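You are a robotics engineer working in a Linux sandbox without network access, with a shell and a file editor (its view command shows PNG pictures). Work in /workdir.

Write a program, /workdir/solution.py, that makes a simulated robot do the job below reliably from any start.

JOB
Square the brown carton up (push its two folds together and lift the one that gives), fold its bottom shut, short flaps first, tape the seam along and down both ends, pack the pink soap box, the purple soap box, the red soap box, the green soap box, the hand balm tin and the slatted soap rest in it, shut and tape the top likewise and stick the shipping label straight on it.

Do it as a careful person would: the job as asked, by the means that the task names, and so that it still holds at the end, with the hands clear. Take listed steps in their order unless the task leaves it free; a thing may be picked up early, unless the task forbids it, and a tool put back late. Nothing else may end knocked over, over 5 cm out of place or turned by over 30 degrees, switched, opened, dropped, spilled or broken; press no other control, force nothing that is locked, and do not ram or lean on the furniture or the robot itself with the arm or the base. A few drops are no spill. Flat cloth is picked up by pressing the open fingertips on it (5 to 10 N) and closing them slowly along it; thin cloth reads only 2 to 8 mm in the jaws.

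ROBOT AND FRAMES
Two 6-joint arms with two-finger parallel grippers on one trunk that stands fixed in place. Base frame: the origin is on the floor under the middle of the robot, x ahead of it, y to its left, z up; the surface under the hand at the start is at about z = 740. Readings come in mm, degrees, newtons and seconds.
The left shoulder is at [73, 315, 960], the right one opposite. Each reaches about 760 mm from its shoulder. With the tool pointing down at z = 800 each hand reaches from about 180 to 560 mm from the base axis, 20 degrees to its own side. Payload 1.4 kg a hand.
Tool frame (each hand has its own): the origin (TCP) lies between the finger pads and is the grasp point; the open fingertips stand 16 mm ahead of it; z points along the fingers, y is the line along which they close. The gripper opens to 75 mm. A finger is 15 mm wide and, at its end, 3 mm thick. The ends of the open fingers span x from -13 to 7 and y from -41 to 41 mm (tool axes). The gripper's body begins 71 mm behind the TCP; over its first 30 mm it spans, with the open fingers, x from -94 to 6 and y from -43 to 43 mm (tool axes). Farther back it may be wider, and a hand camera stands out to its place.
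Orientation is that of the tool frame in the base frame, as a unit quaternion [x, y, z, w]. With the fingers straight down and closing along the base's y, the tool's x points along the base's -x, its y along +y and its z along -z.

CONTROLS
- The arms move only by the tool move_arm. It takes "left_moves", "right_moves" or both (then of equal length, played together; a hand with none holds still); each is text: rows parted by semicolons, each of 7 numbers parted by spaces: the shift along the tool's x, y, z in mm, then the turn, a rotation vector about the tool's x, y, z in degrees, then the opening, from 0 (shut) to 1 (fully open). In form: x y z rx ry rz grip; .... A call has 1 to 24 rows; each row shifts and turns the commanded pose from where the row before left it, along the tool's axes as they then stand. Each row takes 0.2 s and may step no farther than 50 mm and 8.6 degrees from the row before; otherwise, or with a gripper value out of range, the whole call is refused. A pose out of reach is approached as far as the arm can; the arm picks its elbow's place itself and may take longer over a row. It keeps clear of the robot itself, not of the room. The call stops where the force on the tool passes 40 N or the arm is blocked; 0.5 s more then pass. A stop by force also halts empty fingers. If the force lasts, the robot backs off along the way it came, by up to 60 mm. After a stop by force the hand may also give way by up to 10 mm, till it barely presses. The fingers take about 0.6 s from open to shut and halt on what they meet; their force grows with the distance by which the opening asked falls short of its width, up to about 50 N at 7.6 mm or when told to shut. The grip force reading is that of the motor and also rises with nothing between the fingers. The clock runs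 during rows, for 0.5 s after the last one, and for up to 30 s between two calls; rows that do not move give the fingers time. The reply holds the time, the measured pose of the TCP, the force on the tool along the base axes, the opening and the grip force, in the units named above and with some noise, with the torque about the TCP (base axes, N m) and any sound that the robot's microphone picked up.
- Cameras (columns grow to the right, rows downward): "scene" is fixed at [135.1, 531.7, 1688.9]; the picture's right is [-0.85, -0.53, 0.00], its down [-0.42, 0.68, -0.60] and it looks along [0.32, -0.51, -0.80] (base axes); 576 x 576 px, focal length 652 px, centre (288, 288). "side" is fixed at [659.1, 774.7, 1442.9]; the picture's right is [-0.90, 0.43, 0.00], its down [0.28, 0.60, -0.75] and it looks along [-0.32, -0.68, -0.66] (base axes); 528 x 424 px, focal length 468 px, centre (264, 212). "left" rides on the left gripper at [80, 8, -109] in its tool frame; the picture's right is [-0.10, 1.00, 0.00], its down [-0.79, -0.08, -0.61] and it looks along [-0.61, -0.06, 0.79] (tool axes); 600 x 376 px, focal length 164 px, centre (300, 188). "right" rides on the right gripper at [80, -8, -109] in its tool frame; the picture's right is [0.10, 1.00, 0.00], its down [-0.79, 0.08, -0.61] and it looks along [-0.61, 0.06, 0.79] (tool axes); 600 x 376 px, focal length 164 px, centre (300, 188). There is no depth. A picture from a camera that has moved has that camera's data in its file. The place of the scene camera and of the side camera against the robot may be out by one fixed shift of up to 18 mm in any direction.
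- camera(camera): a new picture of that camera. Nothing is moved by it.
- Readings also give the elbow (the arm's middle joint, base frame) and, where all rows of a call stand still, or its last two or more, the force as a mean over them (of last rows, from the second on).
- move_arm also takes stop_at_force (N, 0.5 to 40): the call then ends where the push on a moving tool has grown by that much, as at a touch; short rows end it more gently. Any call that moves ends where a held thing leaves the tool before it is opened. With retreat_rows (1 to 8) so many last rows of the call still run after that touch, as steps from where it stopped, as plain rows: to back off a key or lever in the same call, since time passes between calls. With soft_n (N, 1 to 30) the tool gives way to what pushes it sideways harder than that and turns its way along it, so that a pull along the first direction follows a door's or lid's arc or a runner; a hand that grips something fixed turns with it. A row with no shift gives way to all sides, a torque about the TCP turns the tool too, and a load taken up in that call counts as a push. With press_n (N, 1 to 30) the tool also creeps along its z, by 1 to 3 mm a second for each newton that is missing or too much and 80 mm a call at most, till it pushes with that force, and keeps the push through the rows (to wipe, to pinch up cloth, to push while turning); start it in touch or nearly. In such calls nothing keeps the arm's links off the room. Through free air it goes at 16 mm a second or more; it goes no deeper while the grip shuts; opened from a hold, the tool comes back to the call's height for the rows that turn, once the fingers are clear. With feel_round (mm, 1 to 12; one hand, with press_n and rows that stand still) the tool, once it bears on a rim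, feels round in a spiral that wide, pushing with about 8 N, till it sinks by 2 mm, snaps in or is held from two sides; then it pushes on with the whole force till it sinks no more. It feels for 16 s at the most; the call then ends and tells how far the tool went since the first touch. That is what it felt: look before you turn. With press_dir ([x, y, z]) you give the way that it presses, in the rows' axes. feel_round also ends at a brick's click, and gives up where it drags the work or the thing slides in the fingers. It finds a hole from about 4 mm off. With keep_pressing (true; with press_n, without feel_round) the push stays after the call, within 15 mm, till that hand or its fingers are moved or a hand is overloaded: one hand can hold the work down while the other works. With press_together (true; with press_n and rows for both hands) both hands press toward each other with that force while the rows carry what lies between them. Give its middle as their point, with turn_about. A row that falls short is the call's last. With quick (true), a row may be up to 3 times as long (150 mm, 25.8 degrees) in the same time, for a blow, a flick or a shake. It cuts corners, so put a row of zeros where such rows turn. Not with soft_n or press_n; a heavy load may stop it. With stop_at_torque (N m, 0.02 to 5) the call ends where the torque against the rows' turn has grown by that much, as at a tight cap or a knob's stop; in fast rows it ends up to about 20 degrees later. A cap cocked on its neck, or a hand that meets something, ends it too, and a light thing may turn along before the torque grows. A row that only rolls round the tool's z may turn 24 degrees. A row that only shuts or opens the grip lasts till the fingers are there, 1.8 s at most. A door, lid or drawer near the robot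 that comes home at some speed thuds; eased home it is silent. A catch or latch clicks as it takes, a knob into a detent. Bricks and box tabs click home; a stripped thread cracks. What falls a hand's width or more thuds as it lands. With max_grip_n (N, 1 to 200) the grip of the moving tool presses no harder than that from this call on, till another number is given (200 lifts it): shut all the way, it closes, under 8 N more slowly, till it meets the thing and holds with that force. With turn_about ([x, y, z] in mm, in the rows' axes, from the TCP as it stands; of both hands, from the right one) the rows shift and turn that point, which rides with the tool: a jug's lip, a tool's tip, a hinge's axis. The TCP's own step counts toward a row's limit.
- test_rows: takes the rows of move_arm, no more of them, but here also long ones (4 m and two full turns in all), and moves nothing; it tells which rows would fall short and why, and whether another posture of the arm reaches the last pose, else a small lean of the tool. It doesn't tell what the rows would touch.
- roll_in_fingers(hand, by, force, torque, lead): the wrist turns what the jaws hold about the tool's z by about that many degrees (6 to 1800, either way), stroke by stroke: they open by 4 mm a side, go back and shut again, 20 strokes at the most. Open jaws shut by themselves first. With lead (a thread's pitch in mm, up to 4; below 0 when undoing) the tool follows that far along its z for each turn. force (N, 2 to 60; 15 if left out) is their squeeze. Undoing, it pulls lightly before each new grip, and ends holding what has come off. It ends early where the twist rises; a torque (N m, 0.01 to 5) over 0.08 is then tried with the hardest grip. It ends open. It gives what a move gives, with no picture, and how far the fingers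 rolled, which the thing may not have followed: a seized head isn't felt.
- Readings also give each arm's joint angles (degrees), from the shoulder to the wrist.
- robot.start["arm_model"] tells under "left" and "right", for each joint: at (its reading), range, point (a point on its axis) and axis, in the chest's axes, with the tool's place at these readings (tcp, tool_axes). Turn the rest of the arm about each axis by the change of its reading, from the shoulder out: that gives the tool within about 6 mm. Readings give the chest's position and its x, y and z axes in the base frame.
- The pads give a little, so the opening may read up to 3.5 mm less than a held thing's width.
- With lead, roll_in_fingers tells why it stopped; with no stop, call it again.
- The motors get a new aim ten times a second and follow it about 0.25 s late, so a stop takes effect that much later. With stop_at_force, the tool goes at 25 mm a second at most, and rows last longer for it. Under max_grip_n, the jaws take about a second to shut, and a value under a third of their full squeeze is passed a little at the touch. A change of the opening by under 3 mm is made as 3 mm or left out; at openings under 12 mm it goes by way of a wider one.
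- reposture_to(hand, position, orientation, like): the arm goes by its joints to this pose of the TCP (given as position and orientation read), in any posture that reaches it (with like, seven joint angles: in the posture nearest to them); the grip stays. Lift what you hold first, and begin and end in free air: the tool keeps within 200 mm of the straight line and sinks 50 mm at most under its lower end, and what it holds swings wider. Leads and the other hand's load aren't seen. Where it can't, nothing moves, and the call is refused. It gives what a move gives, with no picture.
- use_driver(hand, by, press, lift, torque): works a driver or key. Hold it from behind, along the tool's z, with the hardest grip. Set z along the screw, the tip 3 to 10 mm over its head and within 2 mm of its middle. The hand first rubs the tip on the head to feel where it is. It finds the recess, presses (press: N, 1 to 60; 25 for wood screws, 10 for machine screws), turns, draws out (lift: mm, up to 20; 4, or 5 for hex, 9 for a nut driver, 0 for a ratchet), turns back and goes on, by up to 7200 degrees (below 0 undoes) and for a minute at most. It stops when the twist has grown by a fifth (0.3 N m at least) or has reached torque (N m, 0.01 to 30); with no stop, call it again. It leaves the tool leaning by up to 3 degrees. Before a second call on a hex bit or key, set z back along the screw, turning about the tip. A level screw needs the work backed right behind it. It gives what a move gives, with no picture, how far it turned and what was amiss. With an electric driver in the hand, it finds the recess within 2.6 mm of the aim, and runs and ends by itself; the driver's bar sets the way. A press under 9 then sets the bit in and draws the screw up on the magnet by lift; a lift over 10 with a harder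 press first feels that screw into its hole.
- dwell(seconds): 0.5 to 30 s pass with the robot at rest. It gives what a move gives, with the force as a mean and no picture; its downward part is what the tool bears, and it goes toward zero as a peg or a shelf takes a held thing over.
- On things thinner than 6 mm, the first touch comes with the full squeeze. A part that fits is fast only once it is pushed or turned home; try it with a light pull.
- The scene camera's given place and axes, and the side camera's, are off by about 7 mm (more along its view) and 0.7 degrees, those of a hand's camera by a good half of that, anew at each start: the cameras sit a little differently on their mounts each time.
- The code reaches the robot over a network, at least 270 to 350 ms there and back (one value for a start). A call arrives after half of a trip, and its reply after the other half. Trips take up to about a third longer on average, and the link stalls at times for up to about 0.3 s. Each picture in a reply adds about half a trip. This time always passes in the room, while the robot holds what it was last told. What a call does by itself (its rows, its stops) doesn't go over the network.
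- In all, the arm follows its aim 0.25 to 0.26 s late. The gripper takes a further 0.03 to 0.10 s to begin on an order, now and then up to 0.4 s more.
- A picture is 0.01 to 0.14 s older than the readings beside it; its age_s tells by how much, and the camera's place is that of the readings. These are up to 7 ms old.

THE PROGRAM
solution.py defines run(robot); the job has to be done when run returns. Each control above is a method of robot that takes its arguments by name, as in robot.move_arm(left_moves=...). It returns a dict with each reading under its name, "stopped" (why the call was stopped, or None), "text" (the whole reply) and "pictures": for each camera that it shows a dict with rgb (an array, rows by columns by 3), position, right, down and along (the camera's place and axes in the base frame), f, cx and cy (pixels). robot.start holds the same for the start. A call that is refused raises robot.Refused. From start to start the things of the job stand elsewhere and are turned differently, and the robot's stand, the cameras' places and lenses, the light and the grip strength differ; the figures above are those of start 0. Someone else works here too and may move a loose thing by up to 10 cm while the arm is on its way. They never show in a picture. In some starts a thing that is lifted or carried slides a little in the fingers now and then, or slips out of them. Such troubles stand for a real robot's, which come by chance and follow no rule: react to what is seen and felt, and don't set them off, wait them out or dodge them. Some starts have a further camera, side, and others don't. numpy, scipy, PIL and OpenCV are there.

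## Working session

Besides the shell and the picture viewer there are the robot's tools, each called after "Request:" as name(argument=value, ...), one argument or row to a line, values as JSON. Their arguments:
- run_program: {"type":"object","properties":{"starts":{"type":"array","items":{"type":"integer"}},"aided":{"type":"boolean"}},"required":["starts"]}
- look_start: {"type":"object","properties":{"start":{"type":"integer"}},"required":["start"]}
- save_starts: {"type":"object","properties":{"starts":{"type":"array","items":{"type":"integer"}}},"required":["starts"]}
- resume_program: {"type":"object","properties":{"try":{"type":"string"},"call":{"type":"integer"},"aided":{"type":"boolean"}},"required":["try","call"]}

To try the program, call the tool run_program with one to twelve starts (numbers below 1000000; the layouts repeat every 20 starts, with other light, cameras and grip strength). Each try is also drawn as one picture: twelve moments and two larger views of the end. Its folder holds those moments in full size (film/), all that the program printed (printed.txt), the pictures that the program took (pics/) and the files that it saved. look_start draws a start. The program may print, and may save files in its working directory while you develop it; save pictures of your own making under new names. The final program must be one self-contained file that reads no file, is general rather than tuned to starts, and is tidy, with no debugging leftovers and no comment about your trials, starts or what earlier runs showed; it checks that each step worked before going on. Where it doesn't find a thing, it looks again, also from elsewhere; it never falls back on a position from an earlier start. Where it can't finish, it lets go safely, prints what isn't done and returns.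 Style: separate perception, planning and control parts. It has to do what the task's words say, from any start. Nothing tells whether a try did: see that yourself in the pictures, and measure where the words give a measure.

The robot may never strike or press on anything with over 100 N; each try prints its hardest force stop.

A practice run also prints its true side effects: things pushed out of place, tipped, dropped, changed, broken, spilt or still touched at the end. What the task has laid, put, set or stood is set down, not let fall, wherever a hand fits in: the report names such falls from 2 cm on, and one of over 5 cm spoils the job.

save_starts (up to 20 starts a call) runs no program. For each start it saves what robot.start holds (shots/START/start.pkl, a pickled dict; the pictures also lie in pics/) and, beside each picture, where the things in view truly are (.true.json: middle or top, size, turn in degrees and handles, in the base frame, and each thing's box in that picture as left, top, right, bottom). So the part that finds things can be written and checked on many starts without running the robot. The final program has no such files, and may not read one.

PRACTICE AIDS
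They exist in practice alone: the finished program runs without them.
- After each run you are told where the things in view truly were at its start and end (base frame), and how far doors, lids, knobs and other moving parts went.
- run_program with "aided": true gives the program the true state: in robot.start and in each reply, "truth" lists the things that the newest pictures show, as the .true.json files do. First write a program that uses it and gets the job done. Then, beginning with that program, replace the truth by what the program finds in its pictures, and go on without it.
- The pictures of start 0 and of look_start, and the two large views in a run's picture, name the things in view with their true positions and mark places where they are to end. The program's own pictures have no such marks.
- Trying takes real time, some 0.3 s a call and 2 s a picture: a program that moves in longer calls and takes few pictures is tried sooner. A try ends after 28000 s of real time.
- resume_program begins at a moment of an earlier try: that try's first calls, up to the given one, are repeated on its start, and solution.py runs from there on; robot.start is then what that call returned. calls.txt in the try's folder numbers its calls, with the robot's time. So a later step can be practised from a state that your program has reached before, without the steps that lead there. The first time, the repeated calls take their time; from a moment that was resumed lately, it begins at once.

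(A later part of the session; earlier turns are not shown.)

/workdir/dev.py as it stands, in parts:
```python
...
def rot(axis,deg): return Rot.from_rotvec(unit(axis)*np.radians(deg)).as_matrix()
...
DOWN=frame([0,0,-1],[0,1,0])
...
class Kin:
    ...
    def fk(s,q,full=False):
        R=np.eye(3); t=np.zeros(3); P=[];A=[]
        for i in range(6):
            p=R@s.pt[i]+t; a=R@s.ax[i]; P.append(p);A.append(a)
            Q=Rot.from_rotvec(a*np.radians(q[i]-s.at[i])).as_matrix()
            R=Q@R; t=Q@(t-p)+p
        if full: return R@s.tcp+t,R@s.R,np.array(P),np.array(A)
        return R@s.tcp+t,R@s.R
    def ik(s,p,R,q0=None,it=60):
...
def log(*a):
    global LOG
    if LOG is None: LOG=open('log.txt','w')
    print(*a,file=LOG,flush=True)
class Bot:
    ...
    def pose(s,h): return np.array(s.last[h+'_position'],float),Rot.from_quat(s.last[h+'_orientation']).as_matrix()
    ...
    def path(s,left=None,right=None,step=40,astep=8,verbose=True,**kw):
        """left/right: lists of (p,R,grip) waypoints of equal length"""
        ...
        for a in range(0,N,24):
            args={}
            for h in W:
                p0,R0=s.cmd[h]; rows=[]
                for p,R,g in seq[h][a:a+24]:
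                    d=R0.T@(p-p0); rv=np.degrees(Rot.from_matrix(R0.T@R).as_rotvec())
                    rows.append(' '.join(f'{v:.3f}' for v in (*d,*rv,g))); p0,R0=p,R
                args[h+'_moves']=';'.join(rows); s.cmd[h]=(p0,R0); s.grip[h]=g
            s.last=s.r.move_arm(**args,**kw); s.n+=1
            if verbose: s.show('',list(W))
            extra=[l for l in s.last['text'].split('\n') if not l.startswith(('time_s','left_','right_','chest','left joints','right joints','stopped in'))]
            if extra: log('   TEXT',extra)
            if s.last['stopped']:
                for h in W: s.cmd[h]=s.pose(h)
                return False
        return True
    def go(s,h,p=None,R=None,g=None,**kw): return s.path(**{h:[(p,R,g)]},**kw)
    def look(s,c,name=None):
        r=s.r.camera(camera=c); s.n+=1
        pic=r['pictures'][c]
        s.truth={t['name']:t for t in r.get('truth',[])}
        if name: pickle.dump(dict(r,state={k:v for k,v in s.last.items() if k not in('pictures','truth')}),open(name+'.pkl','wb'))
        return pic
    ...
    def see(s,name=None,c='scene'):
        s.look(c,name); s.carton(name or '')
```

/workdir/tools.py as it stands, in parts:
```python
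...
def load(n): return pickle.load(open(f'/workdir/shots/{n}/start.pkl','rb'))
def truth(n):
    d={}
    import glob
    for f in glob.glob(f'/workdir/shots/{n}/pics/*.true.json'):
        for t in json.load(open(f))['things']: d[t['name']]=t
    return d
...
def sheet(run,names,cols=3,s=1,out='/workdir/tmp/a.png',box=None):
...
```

Request:
run_program(
  starts=[3],
  aided=true,
)

```text
start 3: the program ran to its end; ended at 25 s after 24 calls; force stops 0; side effects: pk carton back is still touched; pk carton left is still touched; picture: runs/007_start3/film.png
truly, at the start (base frame, mm): pink soap box middle [342.0, 325.0, 766.0], turned -79.0 degrees; brown carton inside top [344.0, 58.0, 823.0], turned -88.0 degrees; purple soap box middle [355.0, 236.0, 766.0], turned -81.0 degrees; red soap box middle [454.0, 340.0, 766.0], turned -83.0 degrees; green soap box middle [467.0, 251.0, 766.0], turned -85.0 degrees; hand balm tin middle [553.0, 356.0, 763.0], turned -82.0 degrees; slatted soap rest middle [581.0, 267.0, 760.0], turned 8.0 degrees; shipping label middle [521.0, -464.0, 826.0], turned -95.0 degrees; brown carton back bottom flap middle [302.0, -103.0, 751.0], turned to 0.0 degrees (shut 90.0, open 0.0); brown carton back wall middle [394.0, -100.0, 751.0], turned to 178.0 degrees (shut 90.0, open 0.0); brown carton front bottom flap middle [297.0, 57.0, 742.0], turned to 0.0 degrees (shut 90.0, open 0.0); brown carton left bottom flap middle [300.0, 87.0, 748.0], turned to 0.0 degrees (shut 90.0, open 0.0); brown carton right wall middle [395.0, -130.0, 745.0], turned to 2.0 degrees (shut 90.0, open 0.0); order board middle [460.0, 296.0, 745.0], turned -82.0 degrees; brown carton left wall middle [388.0, 90.0, 748.0],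 turned to 2.0 degrees (shut 90.0, open 0.0); brown carton back top flap middle [485.0, -97.0, 751.0], turned to 0.0 degrees (shut 90.0, open 0.0)
truly, at the end (base frame, mm): pink soap box middle [342.0, 325.0, 766.0], turned -79.0 degrees; brown carton inside top [337.0, 73.0, 845.0], turned -88.0 degrees; purple soap box middle [355.0, 236.0, 766.0], turned -81.0 degrees; red soap box middle [454.0, 340.0, 766.0], turned -83.0 degrees; green soap box middle [467.0, 251.0, 766.0], turned -85.0 degrees; hand balm tin middle [553.0, 356.0, 763.0], turned -82.0 degrees; slatted soap rest middle [581.0, 267.0, 760.0], turned 8.0 degrees; shipping label middle [521.0, -464.0, 826.0], turned -95.0 degrees; brown carton left wall middle [381.0, 88.0, 765.0], turned to 2.0 degrees (shut 90.0, open 0.0); brown carton right wall middle [388.0, -128.0, 808.0], turned to 2.0 degrees (shut 90.0, open 0.0); brown carton back wall middle [387.0, -97.0, 808.0], turned to 178.0 degrees (shut 90.0, open 0.0); brown carton left top flap middle [468.0, 91.0, 765.0], turned to 0.0 degrees (shut 90.0, open 0.0); brown carton left bottom flap middle [293.0, 85.0, 765.0], turned to 0.0 degrees (shut 90.0, open 0.0); brown carton right top flap middle [476.0, -125.0, 808.0], turned to -0.0 degrees (shut 90.0, open 0.0); brown carton right bottom flap middle [301.0, -131.0, 808.0], turned to -0.0 degrees (shut 90.0, open 0.0); brown carton front top flap middle [473.0, 60.0, 765.0], turned to 0.0 degrees (shut 90.0, open 0.0)
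truly, parts that move: brown carton back bottom flap turns from 90 (shut) to 0 (open) degrees: 0 at the start, 0 to 0 on the way, 0 at the end; brown carton back wall turns from 90 (shut) to 0 (open) degrees: 178 at the start, 178 to 178 on the way, 178 at the end; brown carton front bottom flap turns from 90 (shut) to 0 (open) degrees: 0 at the start, 0 to 0 on the way, 0 at the end; brown carton left bottom flap turns from 90 (shut) to 0 (open) degrees: 0 at the start, 0 to 0 on the way, 0 at the end; brown carton right wall turns from 90 (shut) to 0 (open) degrees: 2 at the start, 2 to 2 on the way, 2 at the end; brown carton left wall turns from 90 (shut) to 0 (open) degrees: 2 at the start, 2 to 2 on the way, 2 at the end; brown carton back top flap turns from 90 (shut) to 0 (open) degrees: 0 at the start, 0 to 0 on the way, 0 at the end; brown carton right top flap turns from 90 (shut) to 0 (open) degrees: -0 at the start, -0 to -0 on the way, -0 at the end
```

```bash
cd /workdir; ./lg | tail -n +8
```

```text
[5] l t=9.0 p=[383.9 167.8 757.5] err=[-0.5 3.9 -0.3] rerr=[ 0.9 0. -0.3] F=[-1.7 2.4 0.6] w=0.0 
[5] r t=9.0 p=[ 397.5 -207.1 756.8] err=[ 0.3 -3.3 0.1] rerr=[-0.8 -0.5 0.1] F=[-0.9 -2.8 -0.3] w=0.0 
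 carton {'LW': 2, 'BW': 178, 'LTF': 0, 'LBF': 0, 'FTF': 0, 'BTF': 0, 'FBF': 0}
[7] l t=10.6 p=[381.6 166.8 757.5] err=[-2.9 7.9 -0.3] rerr=[ 2.1 0.4 -0.5] F=[-1.8 3.9 -0.1] w=0.0 
[7] r t=10.6 p=[ 397.3 -206.2 756.9] err=[ 0.3 -7.4 0.2] rerr=[-1.8 -0.4 0.2] F=[-1.6 -4.2 1.1] w=0.0 
 carton {'LW': 2, 'BW': 178, 'LTF': 0, 'LBF': 0, 'FTF': 0, 'BTF': 0, 'FBF': 0}
[9] l t=12.2 p=[381.2 166.1 757.8] err=[-3.5 12.2 0. ] rerr=[ 3.2 0.6 -0.9] F=[ 1.4 3.8 -1.3] w=0.0 
[9] r t=12.2 p=[ 397.1 -205.5 756.8] err=[ 0.2 -11.7 0.1] rerr=[-2.7 -0.3 0.4] F=[-1. -3.6 -0.7] w=0.0 
 carton {'LW': 2, 'BW': 178, 'LTF': 0, 'LBF': 0, 'RBF': 0, 'FTF': 0, 'BTF': 0, 'FBF': 0}
[11] l t=13.8 p=[378.8 165.6 759.1] err=[-6.1 16.7 1.3] rerr=[ 4.3 1. -1. ] F=[-1.9 7.5 -0.6] w=0.0 
[11] r t=13.8 p=[ 395.1 -204.5 757.2] err=[ -1.6 -15.7 0.5] rerr=[-3.9 -0.2 0.5] F=[-1.3 -6.5 0.2] w=0.0 
 carton {'LW': 2, 'BW': 178, 'LTF': 0, 'LBF': 0, 'RBF': 0, 'FTF': 0, 'BTF': 0, 'FBF': 0}
[13] l t=15.4 p=[378.8 165.5 759.1] err=[-6.1 16.7 1.3] rerr=[ 4.3 1. -1. ] F=[-1.9 7.5 0. ] w=0.0 
[13] r t=15.4 p=[ 394.9 -204.7 764.4] err=[ -1.8 -16. -0.7] rerr=[-4. 0. 0.6] F=[ 2.1 -6.1 -2.1] w=0.0 
 carton s3 {'LW': 2, 'BW': 178, 'LTF': 0, 'LBF': 0, 'RBF': 0, 'FTF': 0, 'BTF': 0, 'FBF': 0}
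[15] l t=17.0 p=[379.1 165.5 758.1] err=[-5.8 17. 0.3] rerr=[ 4.3 0.9 -1. ] F=[ 0.4 5.5 -1. ] w=0.0 
[15] r t=17.0 p=[ 395. -204.4 772.7] err=[ -1.7 -16. -0.7] rerr=[-4. 0. 0.6] F=[ 0. -5.9 -1.2] w=0.0 
 carton s6 {'LW': 2, 'BW': 178, 'LTF': 0, 'LBF': 0, 'RBF': 0, 'FTF': 0, 'BTF': 0, 'FBF': 0}
[17] l t=18.8 p=[378.6 165. 758.4] err=[-6.3 17.3 0.6] rerr=[ 4.5 1. -1. ] F=[-1.7 6.9 -0.4] w=0.0 
[17] r t=18.8 p=[ 394.8 -203.8 783.3] err=[ -1.8 -16.2 -1.2] rerr=[-4.2 0.3 0.8] F=[-0.6 -7.3 -1.1] w=0.0 
 carton s10 {'LW': 2, 'BW': 178, 'LTF': 0, 'LBF': 0, 'RBF': 0, 'FTF': 0, 'BTF': 0, 'FBF': 0}
[19] l t=20.6 p=[379.2 164.5 757.8] err=[-5.8 18.3 0. ] rerr=[ 4.7 1. -1.2] F=[-1.7 7.7 0.1] w=0.0 
[19] r t=20.6 p=[ 394.8 -202.5 797.8] err=[ -1.8 -16.4 -0.3] rerr=[-4.2 0.3 0.8] F=[-2.4 -7.4 0.6] w=0.0 
 carton s15 {'LW': 2, 'BW': 178, 'LTF': 0, 'LBF': 0, 'RBF': 0, 'FTF': 0, 'BTF': 0, 'FBF': 0}
[21] l t=22.3 p=[379.4 162.8 758.6] err=[-5.7 18.7 0.8] rerr=[ 4.9 1. -1.2] F=[-1.5 7.3 -0.9] w=0.0 
[21] r t=22.3 p=[ 393.9 -202.3 810.7] err=[ -2.6 -18.3 -0.7] rerr=[-4.6 0.3 0.9] F=[ 0.4 -6.8 -0.5] w=0.0 
 carton s20 {'LW': 2, 'BW': 178, 'LTF': 0, 'LBF': 0, 'RBF': 0, 'FTF': 0, 'FBF': 0, 'BTF': 0}
[23] l t=24.3 p=[378.5 160.1 757.8] err=[-6.8 21.9 0. ] rerr=[ 5.8 1.2 -1.2] F=[-1.3 8.9 -1.1] w=0.0 
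[23] r t=24.3 p=[ 392.5 -198.5 837.1] err=[ -3.8 -20.4 0.4] rerr=[-5.4 0.5 0.9] F=[ 0.9 -8.2 -0.6] w=0.0 
 carton s30 {'LW': 2, 'RW': 2, 'BW': 178, 'LTF': 0, 'LBF': 0, 'RTF': 0, 'RBF': 0, 'FTF': 0}
```

```bash
cd /workdir; cat > exp.py <<'EOF'
def run(robot):
    b=Bot(robot)
    yaw=2; c=np.array([388,60,740.]); Q=rot(Z,yaw)
    P=lambda x,y,z: c+Q@np.array([x,y,z],float)
    R=Q@DOWN
    Rl=Q@rot(X,-20)@DOWN; Rr=Q@rot(X,20)@DOWN
    L=lambda y,z,R=Rl:(P(0,y,z)-16*R[:,2],R,0)
    b.path(left=[L(120,100),L(120,15)],right=[L(-280,100,Rr),L(-280,15,Rr)])
    b.go('left',*L(120,-10),stop_at_force=4); zl=(b.pose('left')[0]+16*Rl[:,2])[2]-740
    b.go('right',*L(-280,-10,Rr),stop_at_force=4); zr=(b.pose('right')[0]+16*Rr[:,2])[2]-740
    b.path(left=[L(120,zl+2)],right=[L(-280,zr+2,Rr)])
    b.look('left','l0'); b.look('right','r0')
    for d in (10,20,30,40,50,60):
        t=20+d*.2
        Rl=Q@rot(X,-t)@DOWN; Rr=Q@rot(X,t)@DOWN
        b.path(left=[L(113-d,zl+2,Rl)],right=[L(-273+d,zr+2,Rr)],step=8); b.see(f'd{d}')
        if b.truth['brown carton left wall']['now']>10: break
    b.look('left','l1'); b.look('right','r1')
    for phi in (3,6,10,15,20,30):
        f=np.radians(phi); sh=80*(1-np.cos(f))
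        b.path(left=[L(113-d-sh,zl+2,Rl)],right=[L(-113+d-sh-160*np.cos(f),zr+2+160*np.sin(f),Rr)],step=10)
        b.see(f's{phi}')
EOF
cat dev.py exp.py > solution.py
```

```text
(no output)
```

Request:
run_program(
  starts=[3],
  aided=true,
)

```text
start 3: the program ran to its end; ended at 37 s after 32 calls; force stops 8, the hardest at 52 N; side effects: none; picture: runs/008_start3/film.png
truly, at the start (base frame, mm): pink soap box middle [342.0, 325.0, 766.0], turned -79.0 degrees; brown carton inside top [344.0, 58.0, 823.0], turned -88.0 degrees; purple soap box middle [355.0, 236.0, 766.0], turned -81.0 degrees; red soap box middle [454.0, 340.0, 766.0], turned -83.0 degrees; green soap box middle [467.0, 251.0, 766.0], turned -85.0 degrees; hand balm tin middle [553.0, 356.0, 763.0], turned -82.0 degrees; slatted soap rest middle [581.0, 267.0, 760.0], turned 8.0 degrees; shipping label middle [521.0, -464.0, 826.0], turned -95.0 degrees; brown carton back bottom flap middle [302.0, -103.0, 751.0], turned to 0.0 degrees (shut 90.0, open 0.0); brown carton back wall middle [394.0, -100.0, 751.0], turned to 178.0 degrees (shut 90.0, open 0.0); brown carton front bottom flap middle [297.0, 57.0, 742.0], turned to 0.0 degrees (shut 90.0, open 0.0); brown carton left bottom flap middle [300.0, 87.0, 748.0], turned to 0.0 degrees (shut 90.0, open 0.0); brown carton right wall middle [395.0, -130.0, 745.0], turned to 2.0 degrees (shut 90.0, open 0.0); order board middle [460.0, 296.0, 745.0], turned -82.0 degrees; brown carton left wall middle [388.0, 90.0, 748.0], turned to 2.0 degrees (shut 90.0, open 0.0); brown carton back top flap middle [485.0, -97.0, 751.0], turned to 0.0 degrees (shut 90.0, open 0.0)
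truly, at the end (base frame, mm): brown carton middle [389.0, 62.0, 742.0], turned -88.0 degrees; pink soap box middle [342.0, 325.0, 766.0], turned -79.0 degrees; brown carton inside top [345.0, 60.0, 823.0], turned -88.0 degrees; purple soap box middle [355.0, 236.0, 766.0], turned -81.0 degrees; red soap box middle [454.0, 340.0, 766.0], turned -83.0 degrees; green soap box middle [467.0, 251.0, 766.0], turned -85.0 degrees; hand balm tin middle [553.0, 356.0, 763.0], turned -82.0 degrees; slatted soap rest middle [581.0, 267.0, 760.0], turned 8.0 degrees; shipping label middle [521.0, -464.0, 826.0], turned -95.0 degrees; brown carton right wall middle [396.0, -128.0, 745.0], turned to 2.0 degrees (shut 90.0, open 0.0); brown carton left wall middle [388.0, 92.0, 748.0], turned to 2.0 degrees (shut 90.0, open 0.0); brown carton back wall middle [395.0, -98.0, 751.0], turned to 178.0 degrees (shut 90.0, open 0.0); brown carton right bottom flap middle [309.0, -131.0, 745.0], turned to 0.1 degrees (shut 90.0, open 0.0); brown carton left bottom flap middle [301.0, 88.0, 748.0], turned to 0.1 degrees (shut 90.0, open 0.0); brown carton right top flap middle [484.0, -125.0, 745.0], turned to 0.1 degrees (shut 90.0, open 0.0); brown carton left top flap middle [475.0, 95.0, 748.0], turned to 0.1 degrees (shut 90.0, open 0.0)
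truly, parts that move: brown carton back bottom flap turns from 90 (shut) to 0 (open) degrees: 0 at the start, 0 to 0.1 on the way, 0.1 at the end; brown carton back wall turns from 90 (shut) to 0 (open) degrees: 178 at the start, 178 to 178 on the way, 178 at the end; brown carton front bottom flap turns from 90 (shut) to 0 (open) degrees: 0 at the start, 0 to 0 on the way, 0 at the end; brown carton left bottom flap turns from 90 (shut) to 0 (open) degrees: 0 at the start, 0 to 0.1 on the way, 0.1 at the end; brown carton right wall turns from 90 (shut) to 0 (open) degrees: 2 at the start, 2 to 2 on the way, 2 at the end; brown carton left wall turns from 90 (shut) to 0 (open) degrees: 2 at the start, 2 to 2 on the way, 2 at the end; brown carton back top flap turns from 90 (shut) to 0 (open) degrees: 0 at the start, 0 to 0 on the way, 0 at the end; brown carton right top flap turns from 90 (shut) to 0 (open) degrees: -0 at the start, -0 to 0.1 on the way, 0.1 at the end
```

```bash
cd /workdir; ./lg | tail -n +4
```

```text
[2] l t=4.6 p=[382.8 184.5 756.7] err=[-0.8 -0.9 11.7] rerr=[-0.3 0.2 0.1] F=[-0.7 -0.7 -0.5] w=0.0 stopped in row 1 (left hand): the force on the tool changed 
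[3] r t=6.5 p=[ 399.5 -224.8 755.2] err=[ 1.5 0.5 10.2] rerr=[ 0.2 0. -0.2] F=[ 1.2 -0.3 0.7] w=0.0 stopped in row 1 (right hand): the force on the tool changed
[4] l t=7.6 p=[383.6 185.3 758.4] err=[-0. -0.1 -0.3] rerr=[-0.3 -0.1 0.1] F=[ 2.7 1. -1.2] w=0.0 
[4] r t=7.6 p=[ 398.1 -224.6 756.7] err=[ 0.1 0.7 -0.5] rerr=[-0.1 -0. 0.1] F=[ 2.7 -0.8 -1.7] w=0.0 
[7] l t=10.3 p=[383.9 172.9 758.1] err=[-0.3 4. -0.4] rerr=[ 0.9 -0.1 -0.2] F=[1. 4.4 3.8] w=0.0 
[7] r t=10.3 p=[ 396.7 -212.9 755.9] err=[-0.7 -4.1 -1.1] rerr=[-1.6 -0.3 0.4] F=[ 0.7 -2.9 0. ] w=0.0 
 carton d10 {'pose': ([388.0, 60.0, 742.0], -88.0, 0), 'RW': 2, 'LW': 2, 'BW': 178, 'RBF': 0, 'LTF': 0, 'LBF': 0}
[9] l t=12.2 p=[383.3 171.9 757.7] err=[-1.2 12.5 -0.6] rerr=[ 3. -0. -0.2] F=[3.9 8.1 8.6] w=0.0 
[9] r t=12.2 p=[ 396.6 -211.9 755.4] err=[ -0.5 -12.6 -1.4] rerr=[-3.6 -0.5 0.5] F=[ 0.8 -7.4 4.7] w=0.0 
 carton d20 {'pose': ([388.0, 60.0, 742.0], -88.0, 0), 'RW': 2, 'LW': 2, 'BW': 178, 'RBF': 0, 'LTF': 0, 'LBF': 0}
[11] l t=13.9 p=[383. 170.6 757.2] err=[-1.9 20.6 -0.8] rerr=[ 5.2 0.3 -0.3] F=[ 3.3 15.1 16.9] w=0.0 
[11] r t=13.9 p=[ 396.4 -210.5 754.7] err=[ -0.3 -20.6 -1.8] rerr=[-5.8 -0.4 0.6] F=[ 2.5 -12.6 10.2] w=0.0 
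 carton d30 {'pose': ([388.0, 60.0, 742.0], -88.0, 0), 'RW': 2, 'LW': 2, 'BW': 178, 'RBF': 0, 'LTF': 0, 'LBF': 0}
[13] l t=15.7 p=[382.2 169.3 756.5] err=[-3. 28.8 -1.3] rerr=[ 7.2 0.3 -0.4] F=[-1. 19.9 22.1] w=0.0 
[13] r t=15.7 p=[ 395.8 -209. 753.8] err=[ -0.6 -28.6 -2.5] rerr=[-7.9 -0.5 1. ] F=[ 4. -18.2 17.6] w=0.0 
 carton d40 {'pose': ([388.0, 60.0, 742.0], -88.0, 0), 'RW': 2, 'LW': 2, 'BW': 178, 'RBF': 0, 'LTF': 0, 'LBF': 0}
[15] l t=17.7 p=[380.7 173.6 756. ] err=[-4.8 42.6 -1.5] rerr=[11. 0.3 -0.8] F=[-0.3 1.9 1.9] w=0.0 stopped in row 2 (left hand): the force on the tool passed i
[15] r t=17.7 p=[ 396.1 -212.4 754.9] err=[ 0. -41.5 -1.1] rerr=[-11.2 -0.9 1.4] F=[ 1.4 -4. 5.9] w=0.0 stopped in row 2 (left hand): the force on the tool passed i
 TEXT ['stops so far: 1, the hardest at 42 N']
 carton d50 {'pose': ([388.0, 60.0, 742.0], -88.0, 0), 'RW': 2, 'LW': 2, 'BW': 178, 'LBF': 0, 'RBF': 0, 'LTF': 0}
[17] l t=20.3 p=[380.3 173.1 755.4] err=[-5.6 51.7 -1.8] rerr=[13.6 0.3 -0.9] F=[2.5 3.3 8.7] w=0.0 stopped in row 7 (left hand): the force on the tool passed i
[17] r t=20.3 p=[ 395.9 -212.2 754.7] err=[ 0.2 -50.9 -1. ] rerr=[-13.8 -0.8 1.6] F=[ 1.6 -3.2 6.1] w=0.0 stopped in row 7 (left hand): the force on the tool passed i
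 TEXT ['stops so far: 2, the hardest at 48 N']
 carton d60 {'pose': ([388.0, 60.0, 742.0], -88.0, 0), 'RW': 2, 'LW': 2, 'BW': 178, 'LBF': 0, 'RBF': 0, 'LTF': 0}
[21] l t=23.7 p=[380.2 173.1 755.3] err=[-5.7 51.8 -1.9] rerr=[14.2 0.6 -1.2] F=[2.6 3.2 8.4] w=0.0 stopped in row 6 (left hand): the force on the tool passed i
[21] r t=23.7 p=[ 396. -212.4 755. ] err=[ 0.3 -51.2 -9.1] rerr=[-14.5 -0.9 1.5] F=[-0.1 -2.1 3.7] w=0.0 stopped in row 6 (left hand): the force on the tool passed i
 TEXT ['stops so far: 3, the hardest at 48 N']
 carton s3 {'pose': ([388.0, 60.0, 742.0], -88.0, 0), 'RW': 2, 'LW': 2, 'BW': 178, 'LBF': 0, 'RBF': 0, 'LTF': 0}
[23] l t=26.2 p=[380.1 173.2 755.4] err=[-5.8 52.2 -1.8] rerr=[14.7 0.6 -1.4] F=[2.8 3.3 7.5] w=0.0 stopped in row 6 (left hand): the force on the tool passed i
[23] r t=26.2 p=[ 396.2 -212. 755.6] err=[ 0.5 -51.1 -16.9] rerr=[-14.8 -1.3 1.9] F=[-1.6 -1.9 1.6] w=0.0 stopped in row 6 (left hand): the force on the tool passed i
 TEXT ['stops so far: 4, the hardest at 48 N']
 carton s6 {'pose': ([388.0, 60.0, 742.0], -88.0, 0), 'RW': 2, 'LW': 2, 'BW': 178, 'LBF': 0, 'RBF': 0, 'LTF': 0}
[25] l t=28.7 p=[379.3 176.3 755.4] err=[-6.6 56.1 -1.8] rerr=[15.6 0.5 -1.6] F=[-1.7 3.3 7.8] w=0.0 stopped in row 6 (left hand): the force on the tool passed i
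[25] r t=28.7 p=[ 397. -214.6 759.2] err=[ 1.3 -54.5 -24.3] rerr=[-16. -1.7 2.1] F=[ 2.1 -0.4 -0.8] w=0.0 stopped in row 6 (left hand): the force on the tool passed i
 TEXT ['stops so far: 5, the hardest at 48 N']
 carton s10 {'pose': ([389.0, 62.0, 742.0], -88.0, 0), 'RW': 2, 'LW': 2, 'BW': 178, 'LBF': 0, 'RBF': 0, 'LTF': 0}
[27] l t=31.1 p=[378.4 178.1 755.4] err=[-7.5 59.4 -1.8] rerr=[16.7 0.5 -1.6] F=[-0.2 2.5 6.4] w=0.0 stopped in row 6 (left hand): the force on the tool passed i
[27] r t=31.1 p=[ 397.7 -210.8 771.1] err=[ 2.1 -52.2 -26. ] rerr=[-15.3 -1.8 1.8] F=[ 1.3 -0.4 -0.3] w=0.0 stopped in row 6 (left hand): the force on the tool passed i
 TEXT ['stops so far: 6, the hardest at 48 N']
 carton s15 {'pose': ([389.0, 64.0, 742.0], -88.0, 0), 'LW': 2, 'RW': 2, 'BW': 178, 'LBF': 0, 'RBF': 0, 'LTF': 0}
[29] l t=33.7 p=[378.6 178.2 755.5] err=[-7.4 61.6 -1.7] rerr=[17.1 1. -1.3] F=[1.5 2.4 5.6] w=0.0 stopped in row 6 (left hand): the force on the tool passed i
[29] r t=33.7 p=[ 396.9 -176.3 794.4] err=[ 1.3 -19.8 -16.1] rerr=[-4.9 -0.7 0.7] F=[-0.7 -0.1 -0.3] w=0.0 stopped in row 6 (left hand): the force on the tool passed i
 TEXT ['stops so far: 7, the hardest at 48 N']
 carton s20 {'pose': ([389.0, 64.0, 742.0], -88.0, 0), 'RW': 2, 'LW': 2, 'BW': 178, 'RBF': 0, 'LBF': 0, 'LTF': 0, 'BBF': 0}
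[31] l t=36.2 p=[377.7 173.6 755. ] err=[-8.5 62.9 -2.2] rerr=[16.9 1.3 -1.1] F=[ 2.6 -2.7 2.7] w=0.0 stopped in row 6 (left hand): the force on the tool passed i
[31] r t=36.2 p=[ 395.7 -161.6 818.8] err=[ 0.3 -11. -16.9] rerr=[-2. 0.2 0.5] F=[-1.7 -0.7 0.6] w=0.0 stopped in row 6 (left hand): the force on the tool passed i
 TEXT ['stops so far: 8, the hardest at 52 N']
 carton s30 {'pose': ([389.0, 62.0, 742.0], -88.0, 0), 'RW': 2, 'LW': 2, 'BW': 178, 'RBF': 0, 'LBF': 0, 'RTF': 0, 'LTF': 0}
```

```bash
cd /workdir; python3 - <<'EOF'
s=open('dev.py').read()
s=s.replace("s.last=s.r.move_arm(**args,**kw); s.n+=1","s.last=s.r.move_arm(**args,**kw); s.n+=1; s.record()")
s+='''
    def record(s):
        with open('rec.pkl','ab') as f: pickle.dump(dict(n=s.n,cmd=dict(s.cmd),**{k:v for k,v in s.last.items() if k not in('pictures','truth','text')}),f)
    def q(s,h): return np.array(s.last[h+'_joint angles'])[[0,1,3,4,5,6]]
    def kin(s,h):
        if not hasattr(s,'K'): s.K={}
        if h not in s.K: s.K[h]=Kin(MODEL[h])
        return s.K[h]
    def loaded(s,h,p,R,F,at=None,M=(0,0,0)):
        """pose to command so that the tool rests at p,R while it exerts F (N) at point at"""
        K=s.kin(h); q,e=K.ik(p,R,s.q(h)); p0,R0,P,A=K.fk(q,True)
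        if e>1: log('IK fail',h,p,e,q)
        at=p if at is None else at
        tau=np.cross(A,at-P)@np.array(F,float)/1000+A@np.array(M,float)
        p1,R1=K.fk(q+np.degrees(tau/KP))
        return p+p1-p0,R1@R0.T@R
KP=np.array([80,80,80,20,20,20.])
'''
import pickle
m=pickle.load(open('shots/0/start.pkl','rb'))['arm_model']
s+=f'MODEL={m!r}\n'
open('dev.py','w').write(s)
EOF
cat > exp.py <<'EOF'
def run(robot):
    b=Bot(robot)
    yaw=2; c=np.array([388,60,740.]); Q=rot(Z,yaw)
    P=lambda x,y,z: c+Q@np.array([x,y,z],float)
    Rl=Q@rot(X,-25)@DOWN; Rr=Q@rot(X,25)@DOWN
    L=lambda y,z,R=Rl:(P(0,y,z)-16*R[:,2],R,0)
    def LF(h,y,z,R,F): return (*b.loaded(h,L(y,z,R)[0],R,Q@np.array(F),P(0,y,z)),0)
    b.path(left=[L(120,100),L(120,15)],right=[L(-280,100,Rr),L(-280,15,Rr)])
    b.go('left',*L(120,-10),stop_at_force=4); zl=(b.pose('left')[0]+16*Rl[:,2])[2]-740
    b.go('right',*L(-280,-10,Rr),stop_at_force=4); zr=(b.pose('right')[0]+16*Rr[:,2])[2]-740
    b.path(left=[L(120,zl+2)],right=[L(-280,zr+2,Rr)])
    def tips(): log('   tips',[Q.T@(b.pose(h)[0]+16*b.pose(h)[1][:,2]-c) for h in('left','right')])
    for F in (3,8):
        b.path(left=[LF('left',107,zl+2,Rl,[0,-F,0])],right=[LF('right',-267,zr+2,Rr,[0,F,0])],step=8); tips()
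    b.look('left','l1'); b.look('right','r1')
    for F,dz in ((10,8),(10,16),(15,16),(20,16),(25,16),(25,40)):
        b.path(left=[LF('left',107,zl+2,Rl,[0,-F,-F*dz/380])],right=[LF('right',-267,zr+2+dz,Rr,[0,F,F*dz/380])],step=8); tips()
        b.see(f'F{F}_{dz}')
        if b.truth['brown carton left wall']['now']>10: break
    b.look('left','l2'); b.look('right','r2')
EOF
cat dev.py exp.py > solution.py
```

```text
(no output)
```

Request:
run_program(
  starts=[3],
  aided=true,
)

```text
start 3: the program ran to its end; ended at 24 s after 22 calls; force stops 0; side effects: none; picture: runs/009_start3/film.png
truly, at the start (base frame, mm): pink soap box middle [342.0, 325.0, 766.0], turned -79.0 degrees; brown carton inside top [344.0, 58.0, 823.0], turned -88.0 degrees; purple soap box middle [355.0, 236.0, 766.0], turned -81.0 degrees; red soap box middle [454.0, 340.0, 766.0], turned -83.0 degrees; green soap box middle [467.0, 251.0, 766.0], turned -85.0 degrees; hand balm tin middle [553.0, 356.0, 763.0], turned -82.0 degrees; slatted soap rest middle [581.0, 267.0, 760.0], turned 8.0 degrees; shipping label middle [521.0, -464.0, 826.0], turned -95.0 degrees; brown carton back bottom flap middle [302.0, -103.0, 751.0], turned to 0.0 degrees (shut 90.0, open 0.0); brown carton back wall middle [394.0, -100.0, 751.0], turned to 178.0 degrees (shut 90.0, open 0.0); brown carton front bottom flap middle [297.0, 57.0, 742.0], turned to 0.0 degrees (shut 90.0, open 0.0); brown carton left bottom flap middle [300.0, 87.0, 748.0], turned to 0.0 degrees (shut 90.0, open 0.0); brown carton right wall middle [395.0, -130.0, 745.0], turned to 2.0 degrees (shut 90.0, open 0.0); order board middle [460.0, 296.0, 745.0], turned -82.0 degrees; brown carton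 left wall middle [388.0, 90.0, 748.0], turned to 2.0 degrees (shut 90.0, open 0.0); brown carton back top flap middle [485.0, -97.0, 751.0], turned to 0.0 degrees (shut 90.0, open 0.0)
truly, at the end (base frame, mm): brown carton middle [387.0, 84.0, 742.0], turned -88.0 degrees; pink soap box middle [342.0, 325.0, 766.0], turned -79.0 degrees; brown carton inside top [343.0, 83.0, 823.0], turned -88.0 degrees; purple soap box middle [355.0, 236.0, 766.0], turned -81.0 degrees; red soap box middle [454.0, 340.0, 766.0], turned -83.0 degrees; green soap box middle [467.0, 251.0, 766.0], turned -85.0 degrees; hand balm tin middle [553.0, 356.0, 763.0], turned -82.0 degrees; slatted soap rest middle [581.0, 267.0, 760.0], turned 8.0 degrees; shipping label middle [521.0, -464.0, 826.0], turned -95.0 degrees; brown carton left wall middle [386.0, 114.0, 748.0], turned to 2.0 degrees (shut 90.0, open 0.0); brown carton right wall middle [393.0, -106.0, 745.0], turned to 2.0 degrees (shut 90.0, open 0.0); brown carton left bottom flap middle [299.0, 111.0, 748.0], turned to 0.0 degrees (shut 90.0, open 0.0); brown carton left top flap middle [474.0, 117.0, 748.0], turned to 0.0 degrees (shut 90.0, open 0.0); brown carton back wall middle [392.0, -76.0, 751.0], turned to 178.0 degrees (shut 90.0, open 0.0); brown carton front bottom flap middle [296.0, 81.0, 742.0], turned to 0.0 degrees (shut 90.0, open 0.0); brown carton front top flap middle [478.0, 87.0, 742.0], turned to 0.0 degrees (shut 90.0, open 0.0)
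truly, parts that move: brown carton back bottom flap turns from 90 (shut) to 0 (open) degrees: 0 at the start, 0 to 0 on the way, 0 at the end; brown carton back wall turns from 90 (shut) to 0 (open) degrees: 178 at the start, 178 to 178 on the way, 178 at the end; brown carton front bottom flap turns from 90 (shut) to 0 (open) degrees: 0 at the start, 0 to 0 on the way, 0 at the end; brown carton left bottom flap turns from 90 (shut) to 0 (open) degrees: 0 at the start, 0 to 0 on the way, 0 at the end; brown carton right wall turns from 90 (shut) to 0 (open) degrees: 2 at the start, 2 to 2 on the way, 2 at the end; brown carton left wall turns from 90 (shut) to 0 (open) degrees: 2 at the start, 2 to 2 on the way, 2 at the end; brown carton back top flap turns from 90 (shut) to 0 (open) degrees: 0 at the start, 0 to 0 on the way, 0 at the end; brown carton right top flap turns from 90 (shut) to 0 (open) degrees: -0 at the start, -0 to -0 on the way, -0 at the end
```

```bash
cd /workdir; ./lg | tail -n +8; python3 -c "
from tools import *
sheet(9,['l1','r1','l2','r2'],2,3,box=(150,80,450,280))"
```

```text
[5] l t=8.8 p=[384.3 165.9 767.1] err=[-0.3 0.2 -0.9] rerr=[ 0.4 0.1 -0.1] F=[ 1. -0.7 0.1] w=0.0 
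[5] r t=8.8 p=[ 399. -208.1 756.7] err=[ 2.6 -2.7 -1.9] rerr=[-1.2 -0.6 -0.1] F=[-1.8 -0.5 0.1] w=0.0 
 tips [array([-0. , 98.9, 12.7]), array([ 1.7, -261.5, 2.2])]
[6] l t=10.3 p=[384.5 153.8 771.8] err=[-0.7 1.3 -1. ] rerr=[ 0.4 0.5 -0. ] F=[-1.3 0.2 0.7] w=0.0 
[6] r t=10.3 p=[ 397.8 -195.3 760.7] err=[ 3.8 -3.5 -1.3] rerr=[-1.2 -1. -0. ] F=[ 1.2 -0.7 -0.5] w=0.0 
 tips [array([-0.4, 86.2, 17.7]), array([ 0.9, -248.1, 6.5])]
[9] l t=12.5 p=[384.7 147.6 773.9] err=[-0.3 0.2 -0.5] rerr=[ 0.1 -0. 0. ] F=[-2.3 -0.2 -0.4] w=0.0 
[9] r t=12.5 p=[ 397.2 -189.2 770.7] err=[ 4. -2.9 -1.2] rerr=[-0.8 -0.8 -0.1] F=[-1.9 0.1 0.2] w=0.0 
 tips [array([-0.3, 79.7, 20. ]), array([ 0.4, -241.6, 16.7])]
 carton F10_8 {'pose': ([387.0, 84.0, 742.0], -88.0, 0), 'LW': 2, 'RW': 2, 'LTF': 0, 'LBF': 0, 'FTF': 0, 'BW': 178, 'FBF': 0}
[11] l t=14.3 p=[384.7 147.9 774.3] err=[-0.1 0.3 0.3] rerr=[ 0.2 0. -0. ] F=[-0.5 -0.1 -0.4] w=0.0 
[11] r t=14.3 p=[ 396.3 -188.7 778.3] err=[ 2.9 -2.6 -2. ] rerr=[-0.8 -0.7 -0.1] F=[ 1. -0.5 0. ] w=0.0 
 tips [array([-0.3, 80.1, 20.4]), array([ -0.5, -241.1, 24.3])]
 carton F10_16 {'pose': ([387.0, 84.0, 742.0], -88.0, 0), 'LW': 2, 'RW': 2, 'LTF': 0, 'LBF': 0, 'FTF': 0, 'FBF': 0, 'BW': 178}
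[13] l t=16.2 p=[383.8 136.3 778.7] err=[-0.6 1.6 -0.1] rerr=[ 0.1 0.1 -0.1] F=[-3.1 0.9 1.1] w=0.0 
[13] r t=16.2 p=[ 393.3 -175.2 782.9] err=[ 2.7 -2.5 -1.7] rerr=[-0.8 -0.7 -0. ] F=[-1.3 -0.3 -1. ] w=0.0 
 tips [array([-1.8, 67.9, 25.1]), array([ -3.2, -226.9, 29.2])]
 carton F15_16 {'pose': ([387.0, 84.0, 742.0], -88.0, 0), 'LW': 2, 'RW': 2, 'LBF': 0, 'LTF': 0, 'BW': 178, 'FBF': 0, 'FTF': 0}
[15] l t=18.0 p=[382.7 123.3 783.4] err=[-0.8 1.3 -0.5] rerr=[-0. 0.1 -0.2] F=[-1.7 -0.2 0.2] w=0.0 
[15] r t=18.0 p=[ 392.1 -161.8 788.3] err=[ 4.6 -2.3 -0.9] rerr=[-0.9 -0.9 -0. ] F=[-1.6 -0.4 -0.9] w=0.0 
 tips [array([-3.5, 54.4, 30.2]), array([ -4.1, -213. , 35. ])]
 carton F20_16 {'pose': ([387.0, 84.0, 742.0], -88.0, 0), 'LW': 2, 'RW': 2, 'LBF': 0, 'LTF': 0, 'BW': 178, 'FBF': 0, 'FTF': 0}
[17] l t=19.7 p=[381.3 110.6 788.2] err=[-0.8 1.2 -1. ] rerr=[0.3 0.1 0.1] F=[ 1.4 -0.7 -0.4] w=0.0 
[17] r t=19.7 p=[ 387.4 -148.9 792.1] err=[ 3.5 -2.2 -2. ] rerr=[-0.9 -0.9 -0. ] F=[0.4 0. 0.6] w=0.0 
 tips [array([-5.4, 41.3, 35.3]), array([ -8.6, -199.4, 39.2])]
 carton F25_16 {'pose': ([387.0, 84.0, 742.0], -88.0, 0), 'LW': 2, 'RW': 2, 'BW': 178, 'LBF': 0, 'LTF': 0, 'FBF': 0, 'RBF': 0}
[19] l t=22.0 p=[380.9 111.8 786.4] err=[0.3 1.1 0.6] rerr=[ 0. -0.3 -0. ] F=[ 1.9 -0.1 -0.8] w=0.0 
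[19] r t=22.0 p=[ 388.1 -146.8 818.2] err=[ 3.2 -1.2 -3.3] rerr=[-0.8 -1. -0.1] F=[ 1.5 -0.1 -0.9] w=0.0 
 tips [array([-5.8, 42.6, 33.5]), array([ -7.8, -197.2, 65.3])]
 carton F25_40 {'pose': ([387.0, 84.0, 742.0], -88.0, 0), 'LW': 2, 'RW': 2, 'LBF': 0, 'LTF': 0, 'BW': 178, 'FBF': 0, 'FTF': 0}
```

View /workdir/tmp/a.png

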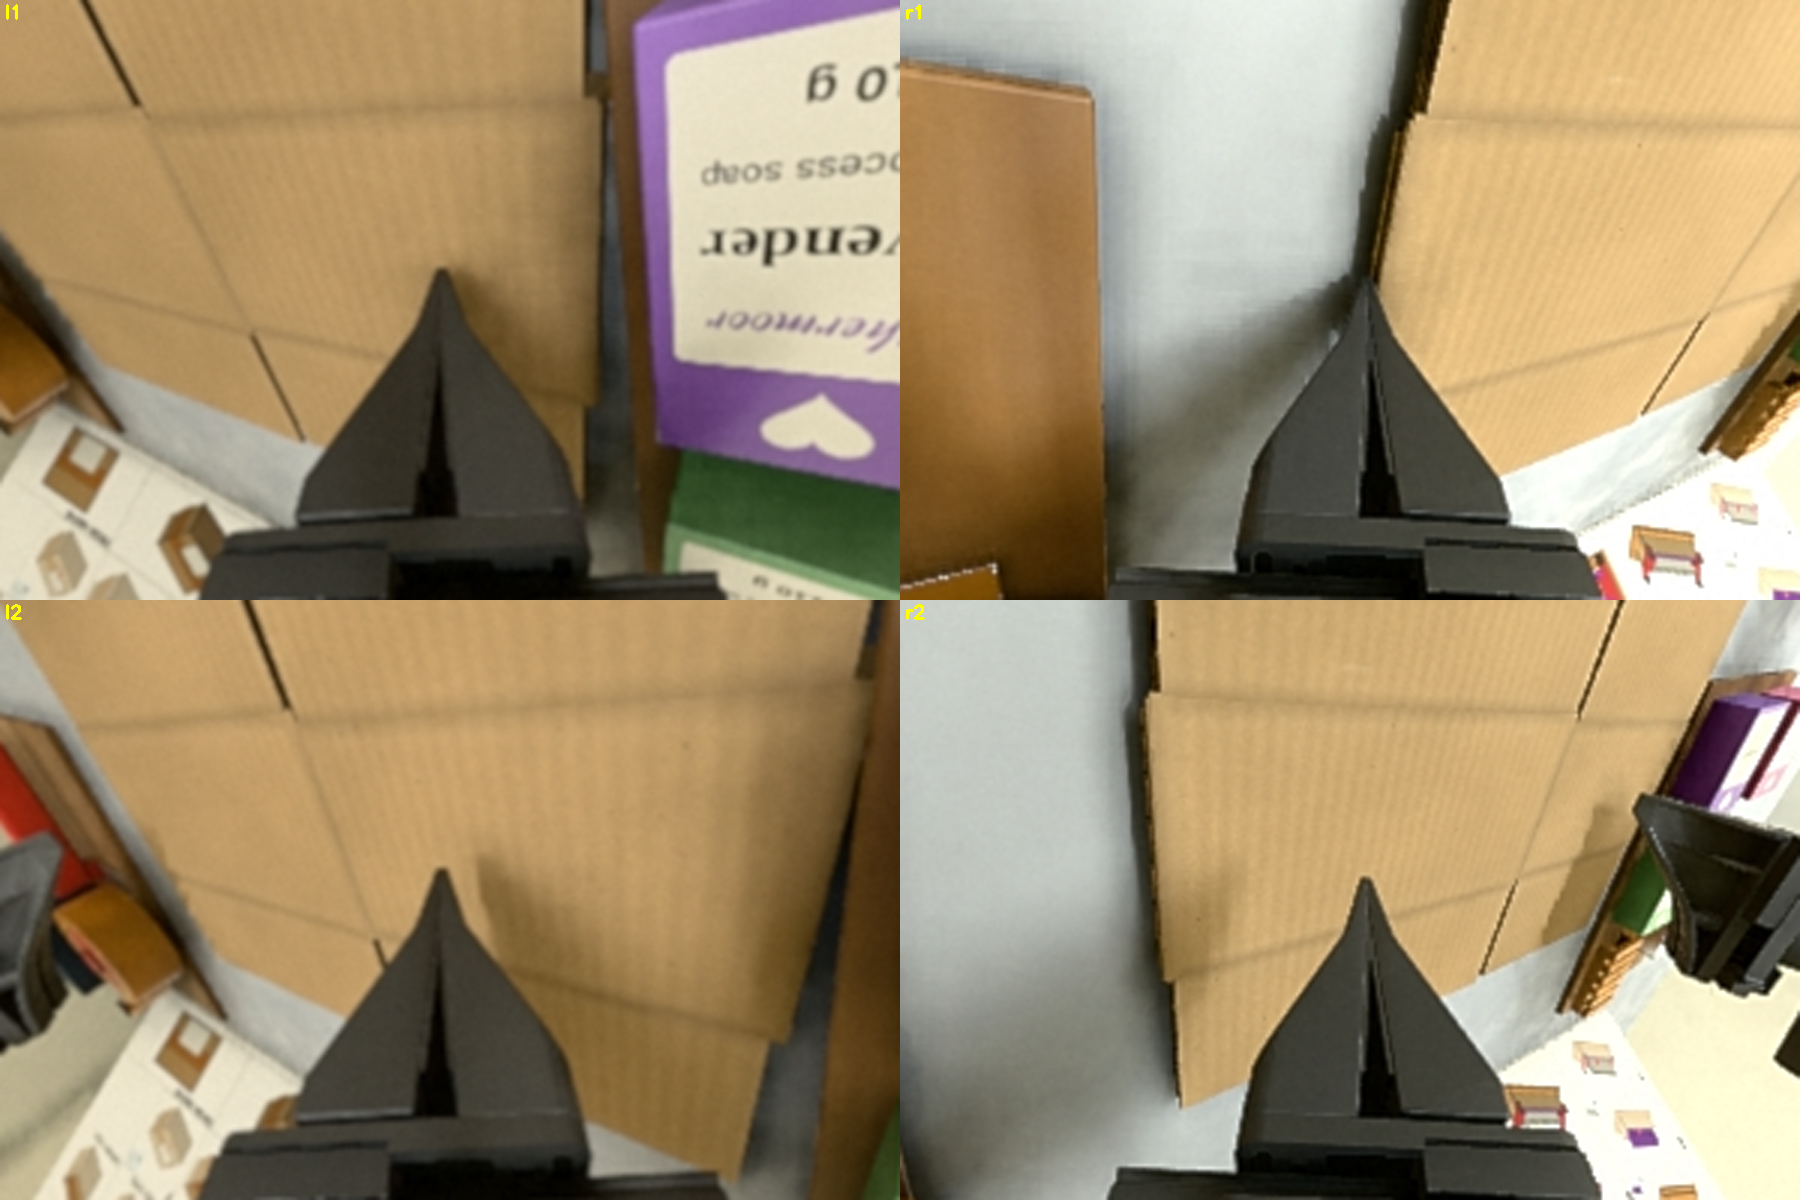

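```bash
cd /workdir; python3 - <<'EOF'
s=open('exp.py').read()
s=s.replace("Rl=Q@rot(X,-25)@DOWN; Rr=Q@rot(X,25)@DOWN","Rl=Q@rot(X,-15)@DOWN; Rr=Q@rot(X,15)@DOWN")
s=s.replace("    for F in (3,8):","    b.path(left=[L(106,zl+2)],right=[L(-268,zr+2,Rr)]); tips()\n    Rl=Q@rot(X,-28)@DOWN; Rr=Q@rot(X,28)@DOWN\n    for F in (2,5,8):")
s=s.replace("LF('left',107,","LF('left',102,").replace("LF('right',-267,","LF('right',-272,").replace("zl+2,Rl,[0,-F,0]","zl+1.5,Rl,[0,-F,-1]").replace("zl+2,Rl,[0,-F,-F*dz/380]","zl+1.5,Rl,[0,-F,-1-F*dz/380]")
open('exp.py','w').write(s)
EOF
cat dev.py exp.py > solution.py
```

```text
(no output)
```

Request:
run_program(
  starts=[3],
  aided=true,
)

```text
start 3: the program ran to its end; ended at 26 s after 24 calls; force stops 1, the hardest at 42 N; side effects: none; picture: runs/010_start3/film.png
truly, at the start (base frame, mm): pink soap box middle [342.0, 325.0, 766.0], turned -79.0 degrees; brown carton inside top [344.0, 58.0, 823.0], turned -88.0 degrees; purple soap box middle [355.0, 236.0, 766.0], turned -81.0 degrees; red soap box middle [454.0, 340.0, 766.0], turned -83.0 degrees; green soap box middle [467.0, 251.0, 766.0], turned -85.0 degrees; hand balm tin middle [553.0, 356.0, 763.0], turned -82.0 degrees; slatted soap rest middle [581.0, 267.0, 760.0], turned 8.0 degrees; shipping label middle [521.0, -464.0, 826.0], turned -95.0 degrees; brown carton back bottom flap middle [302.0, -103.0, 751.0], turned to 0.0 degrees (shut 90.0, open 0.0); brown carton back wall middle [394.0, -100.0, 751.0], turned to 178.0 degrees (shut 90.0, open 0.0); brown carton front bottom flap middle [297.0, 57.0, 742.0], turned to 0.0 degrees (shut 90.0, open 0.0); brown carton left bottom flap middle [300.0, 87.0, 748.0],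 turned to 0.0 degrees (shut 90.0, open 0.0); brown carton right wall middle [395.0, -130.0, 745.0], turned to 2.0 degrees (shut 90.0, open 0.0); order board middle [460.0, 296.0, 745.0], turned -82.0 degrees; brown carton left wall middle [388.0, 90.0, 748.0], turned to 2.0 degrees (shut 90.0, open 0.0); brown carton back top flap middle [485.0, -97.0, 751.0], turned to 0.0 degrees (shut 90.0, open 0.0)
truly, at the end (base frame, mm): brown carton middle [383.0, 53.0, 742.0], turned -90.0 degrees; pink soap box middle [342.0, 325.0, 766.0], turned -79.0 degrees; brown carton inside top [339.0, 53.0, 824.0], turned -90.0 degrees; purple soap box middle [355.0, 236.0, 766.0], turned -81.0 degrees; red soap box middle [454.0, 340.0, 766.0], turned -83.0 degrees; green soap box middle [467.0, 251.0, 766.0], turned -85.0 degrees; hand balm tin middle [553.0, 356.0, 763.0], turned -82.0 degrees; slatted soap rest middle [581.0, 267.0, 760.0], turned 8.0 degrees; shipping label middle [521.0, -464.0, 826.0], turned -95.0 degrees; brown carton left wall middle [383.0, 83.0, 748.0], turned to 2.0 degrees (shut 90.0, open 0.0); brown carton right wall middle [382.0, -138.0, 745.0], turned to 2.0 degrees (shut 90.0, open 0.0); brown carton back wall middle [382.0, -107.0, 751.0], turned to 178.0 degrees (shut 90.0, open 0.0); brown carton left bottom flap middle [296.0, 83.0, 748.0], turned to 0.1 degrees (shut 90.0, open 0.0); brown carton left top flap middle [471.0, 82.0, 748.0], turned to 0.1 degrees (shut 90.0, open 0.0); brown carton right bottom flap middle [295.0, -137.0, 745.0], turned to -0.0 degrees (shut 90.0, open 0.0); brown carton back top flap middle [474.0, -108.0, 751.0], turned to 0.2 degrees (shut 90.0, open 0.0)
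truly, parts that move: brown carton back bottom flap turns from 90 (shut) to 0 (open) degrees: 0 at the start, 0 to 0 on the way, 0 at the end; brown carton back wall turns from 90 (shut) to 0 (open) degrees: 178 at the start, 178 to 178 on the way, 178 at the end; brown carton front bottom flap turns from 90 (shut) to 0 (open) degrees: 0 at the start, 0 to 0 on the way, 0 at the end; brown carton left bottom flap turns from 90 (shut) to 0 (open) degrees: 0 at the start, 0 to 0.1 on the way, 0.1 at the end; brown carton right wall turns from 90 (shut) to 0 (open) degrees: 2 at the start, 2 to 2 on the way, 2 at the end; brown carton left wall turns from 90 (shut) to 0 (open) degrees: 2 at the start, 2 to 2 on the way, 2 at the end; brown carton back top flap turns from 90 (shut) to 0 (open) degrees: 0 at the start, 0 to 0.2 on the way, 0.2 at the end; brown carton right top flap turns from 90 (shut) to 0 (open) degrees: -0 at the start, -0 to -0 on the way, -0 at the end
```

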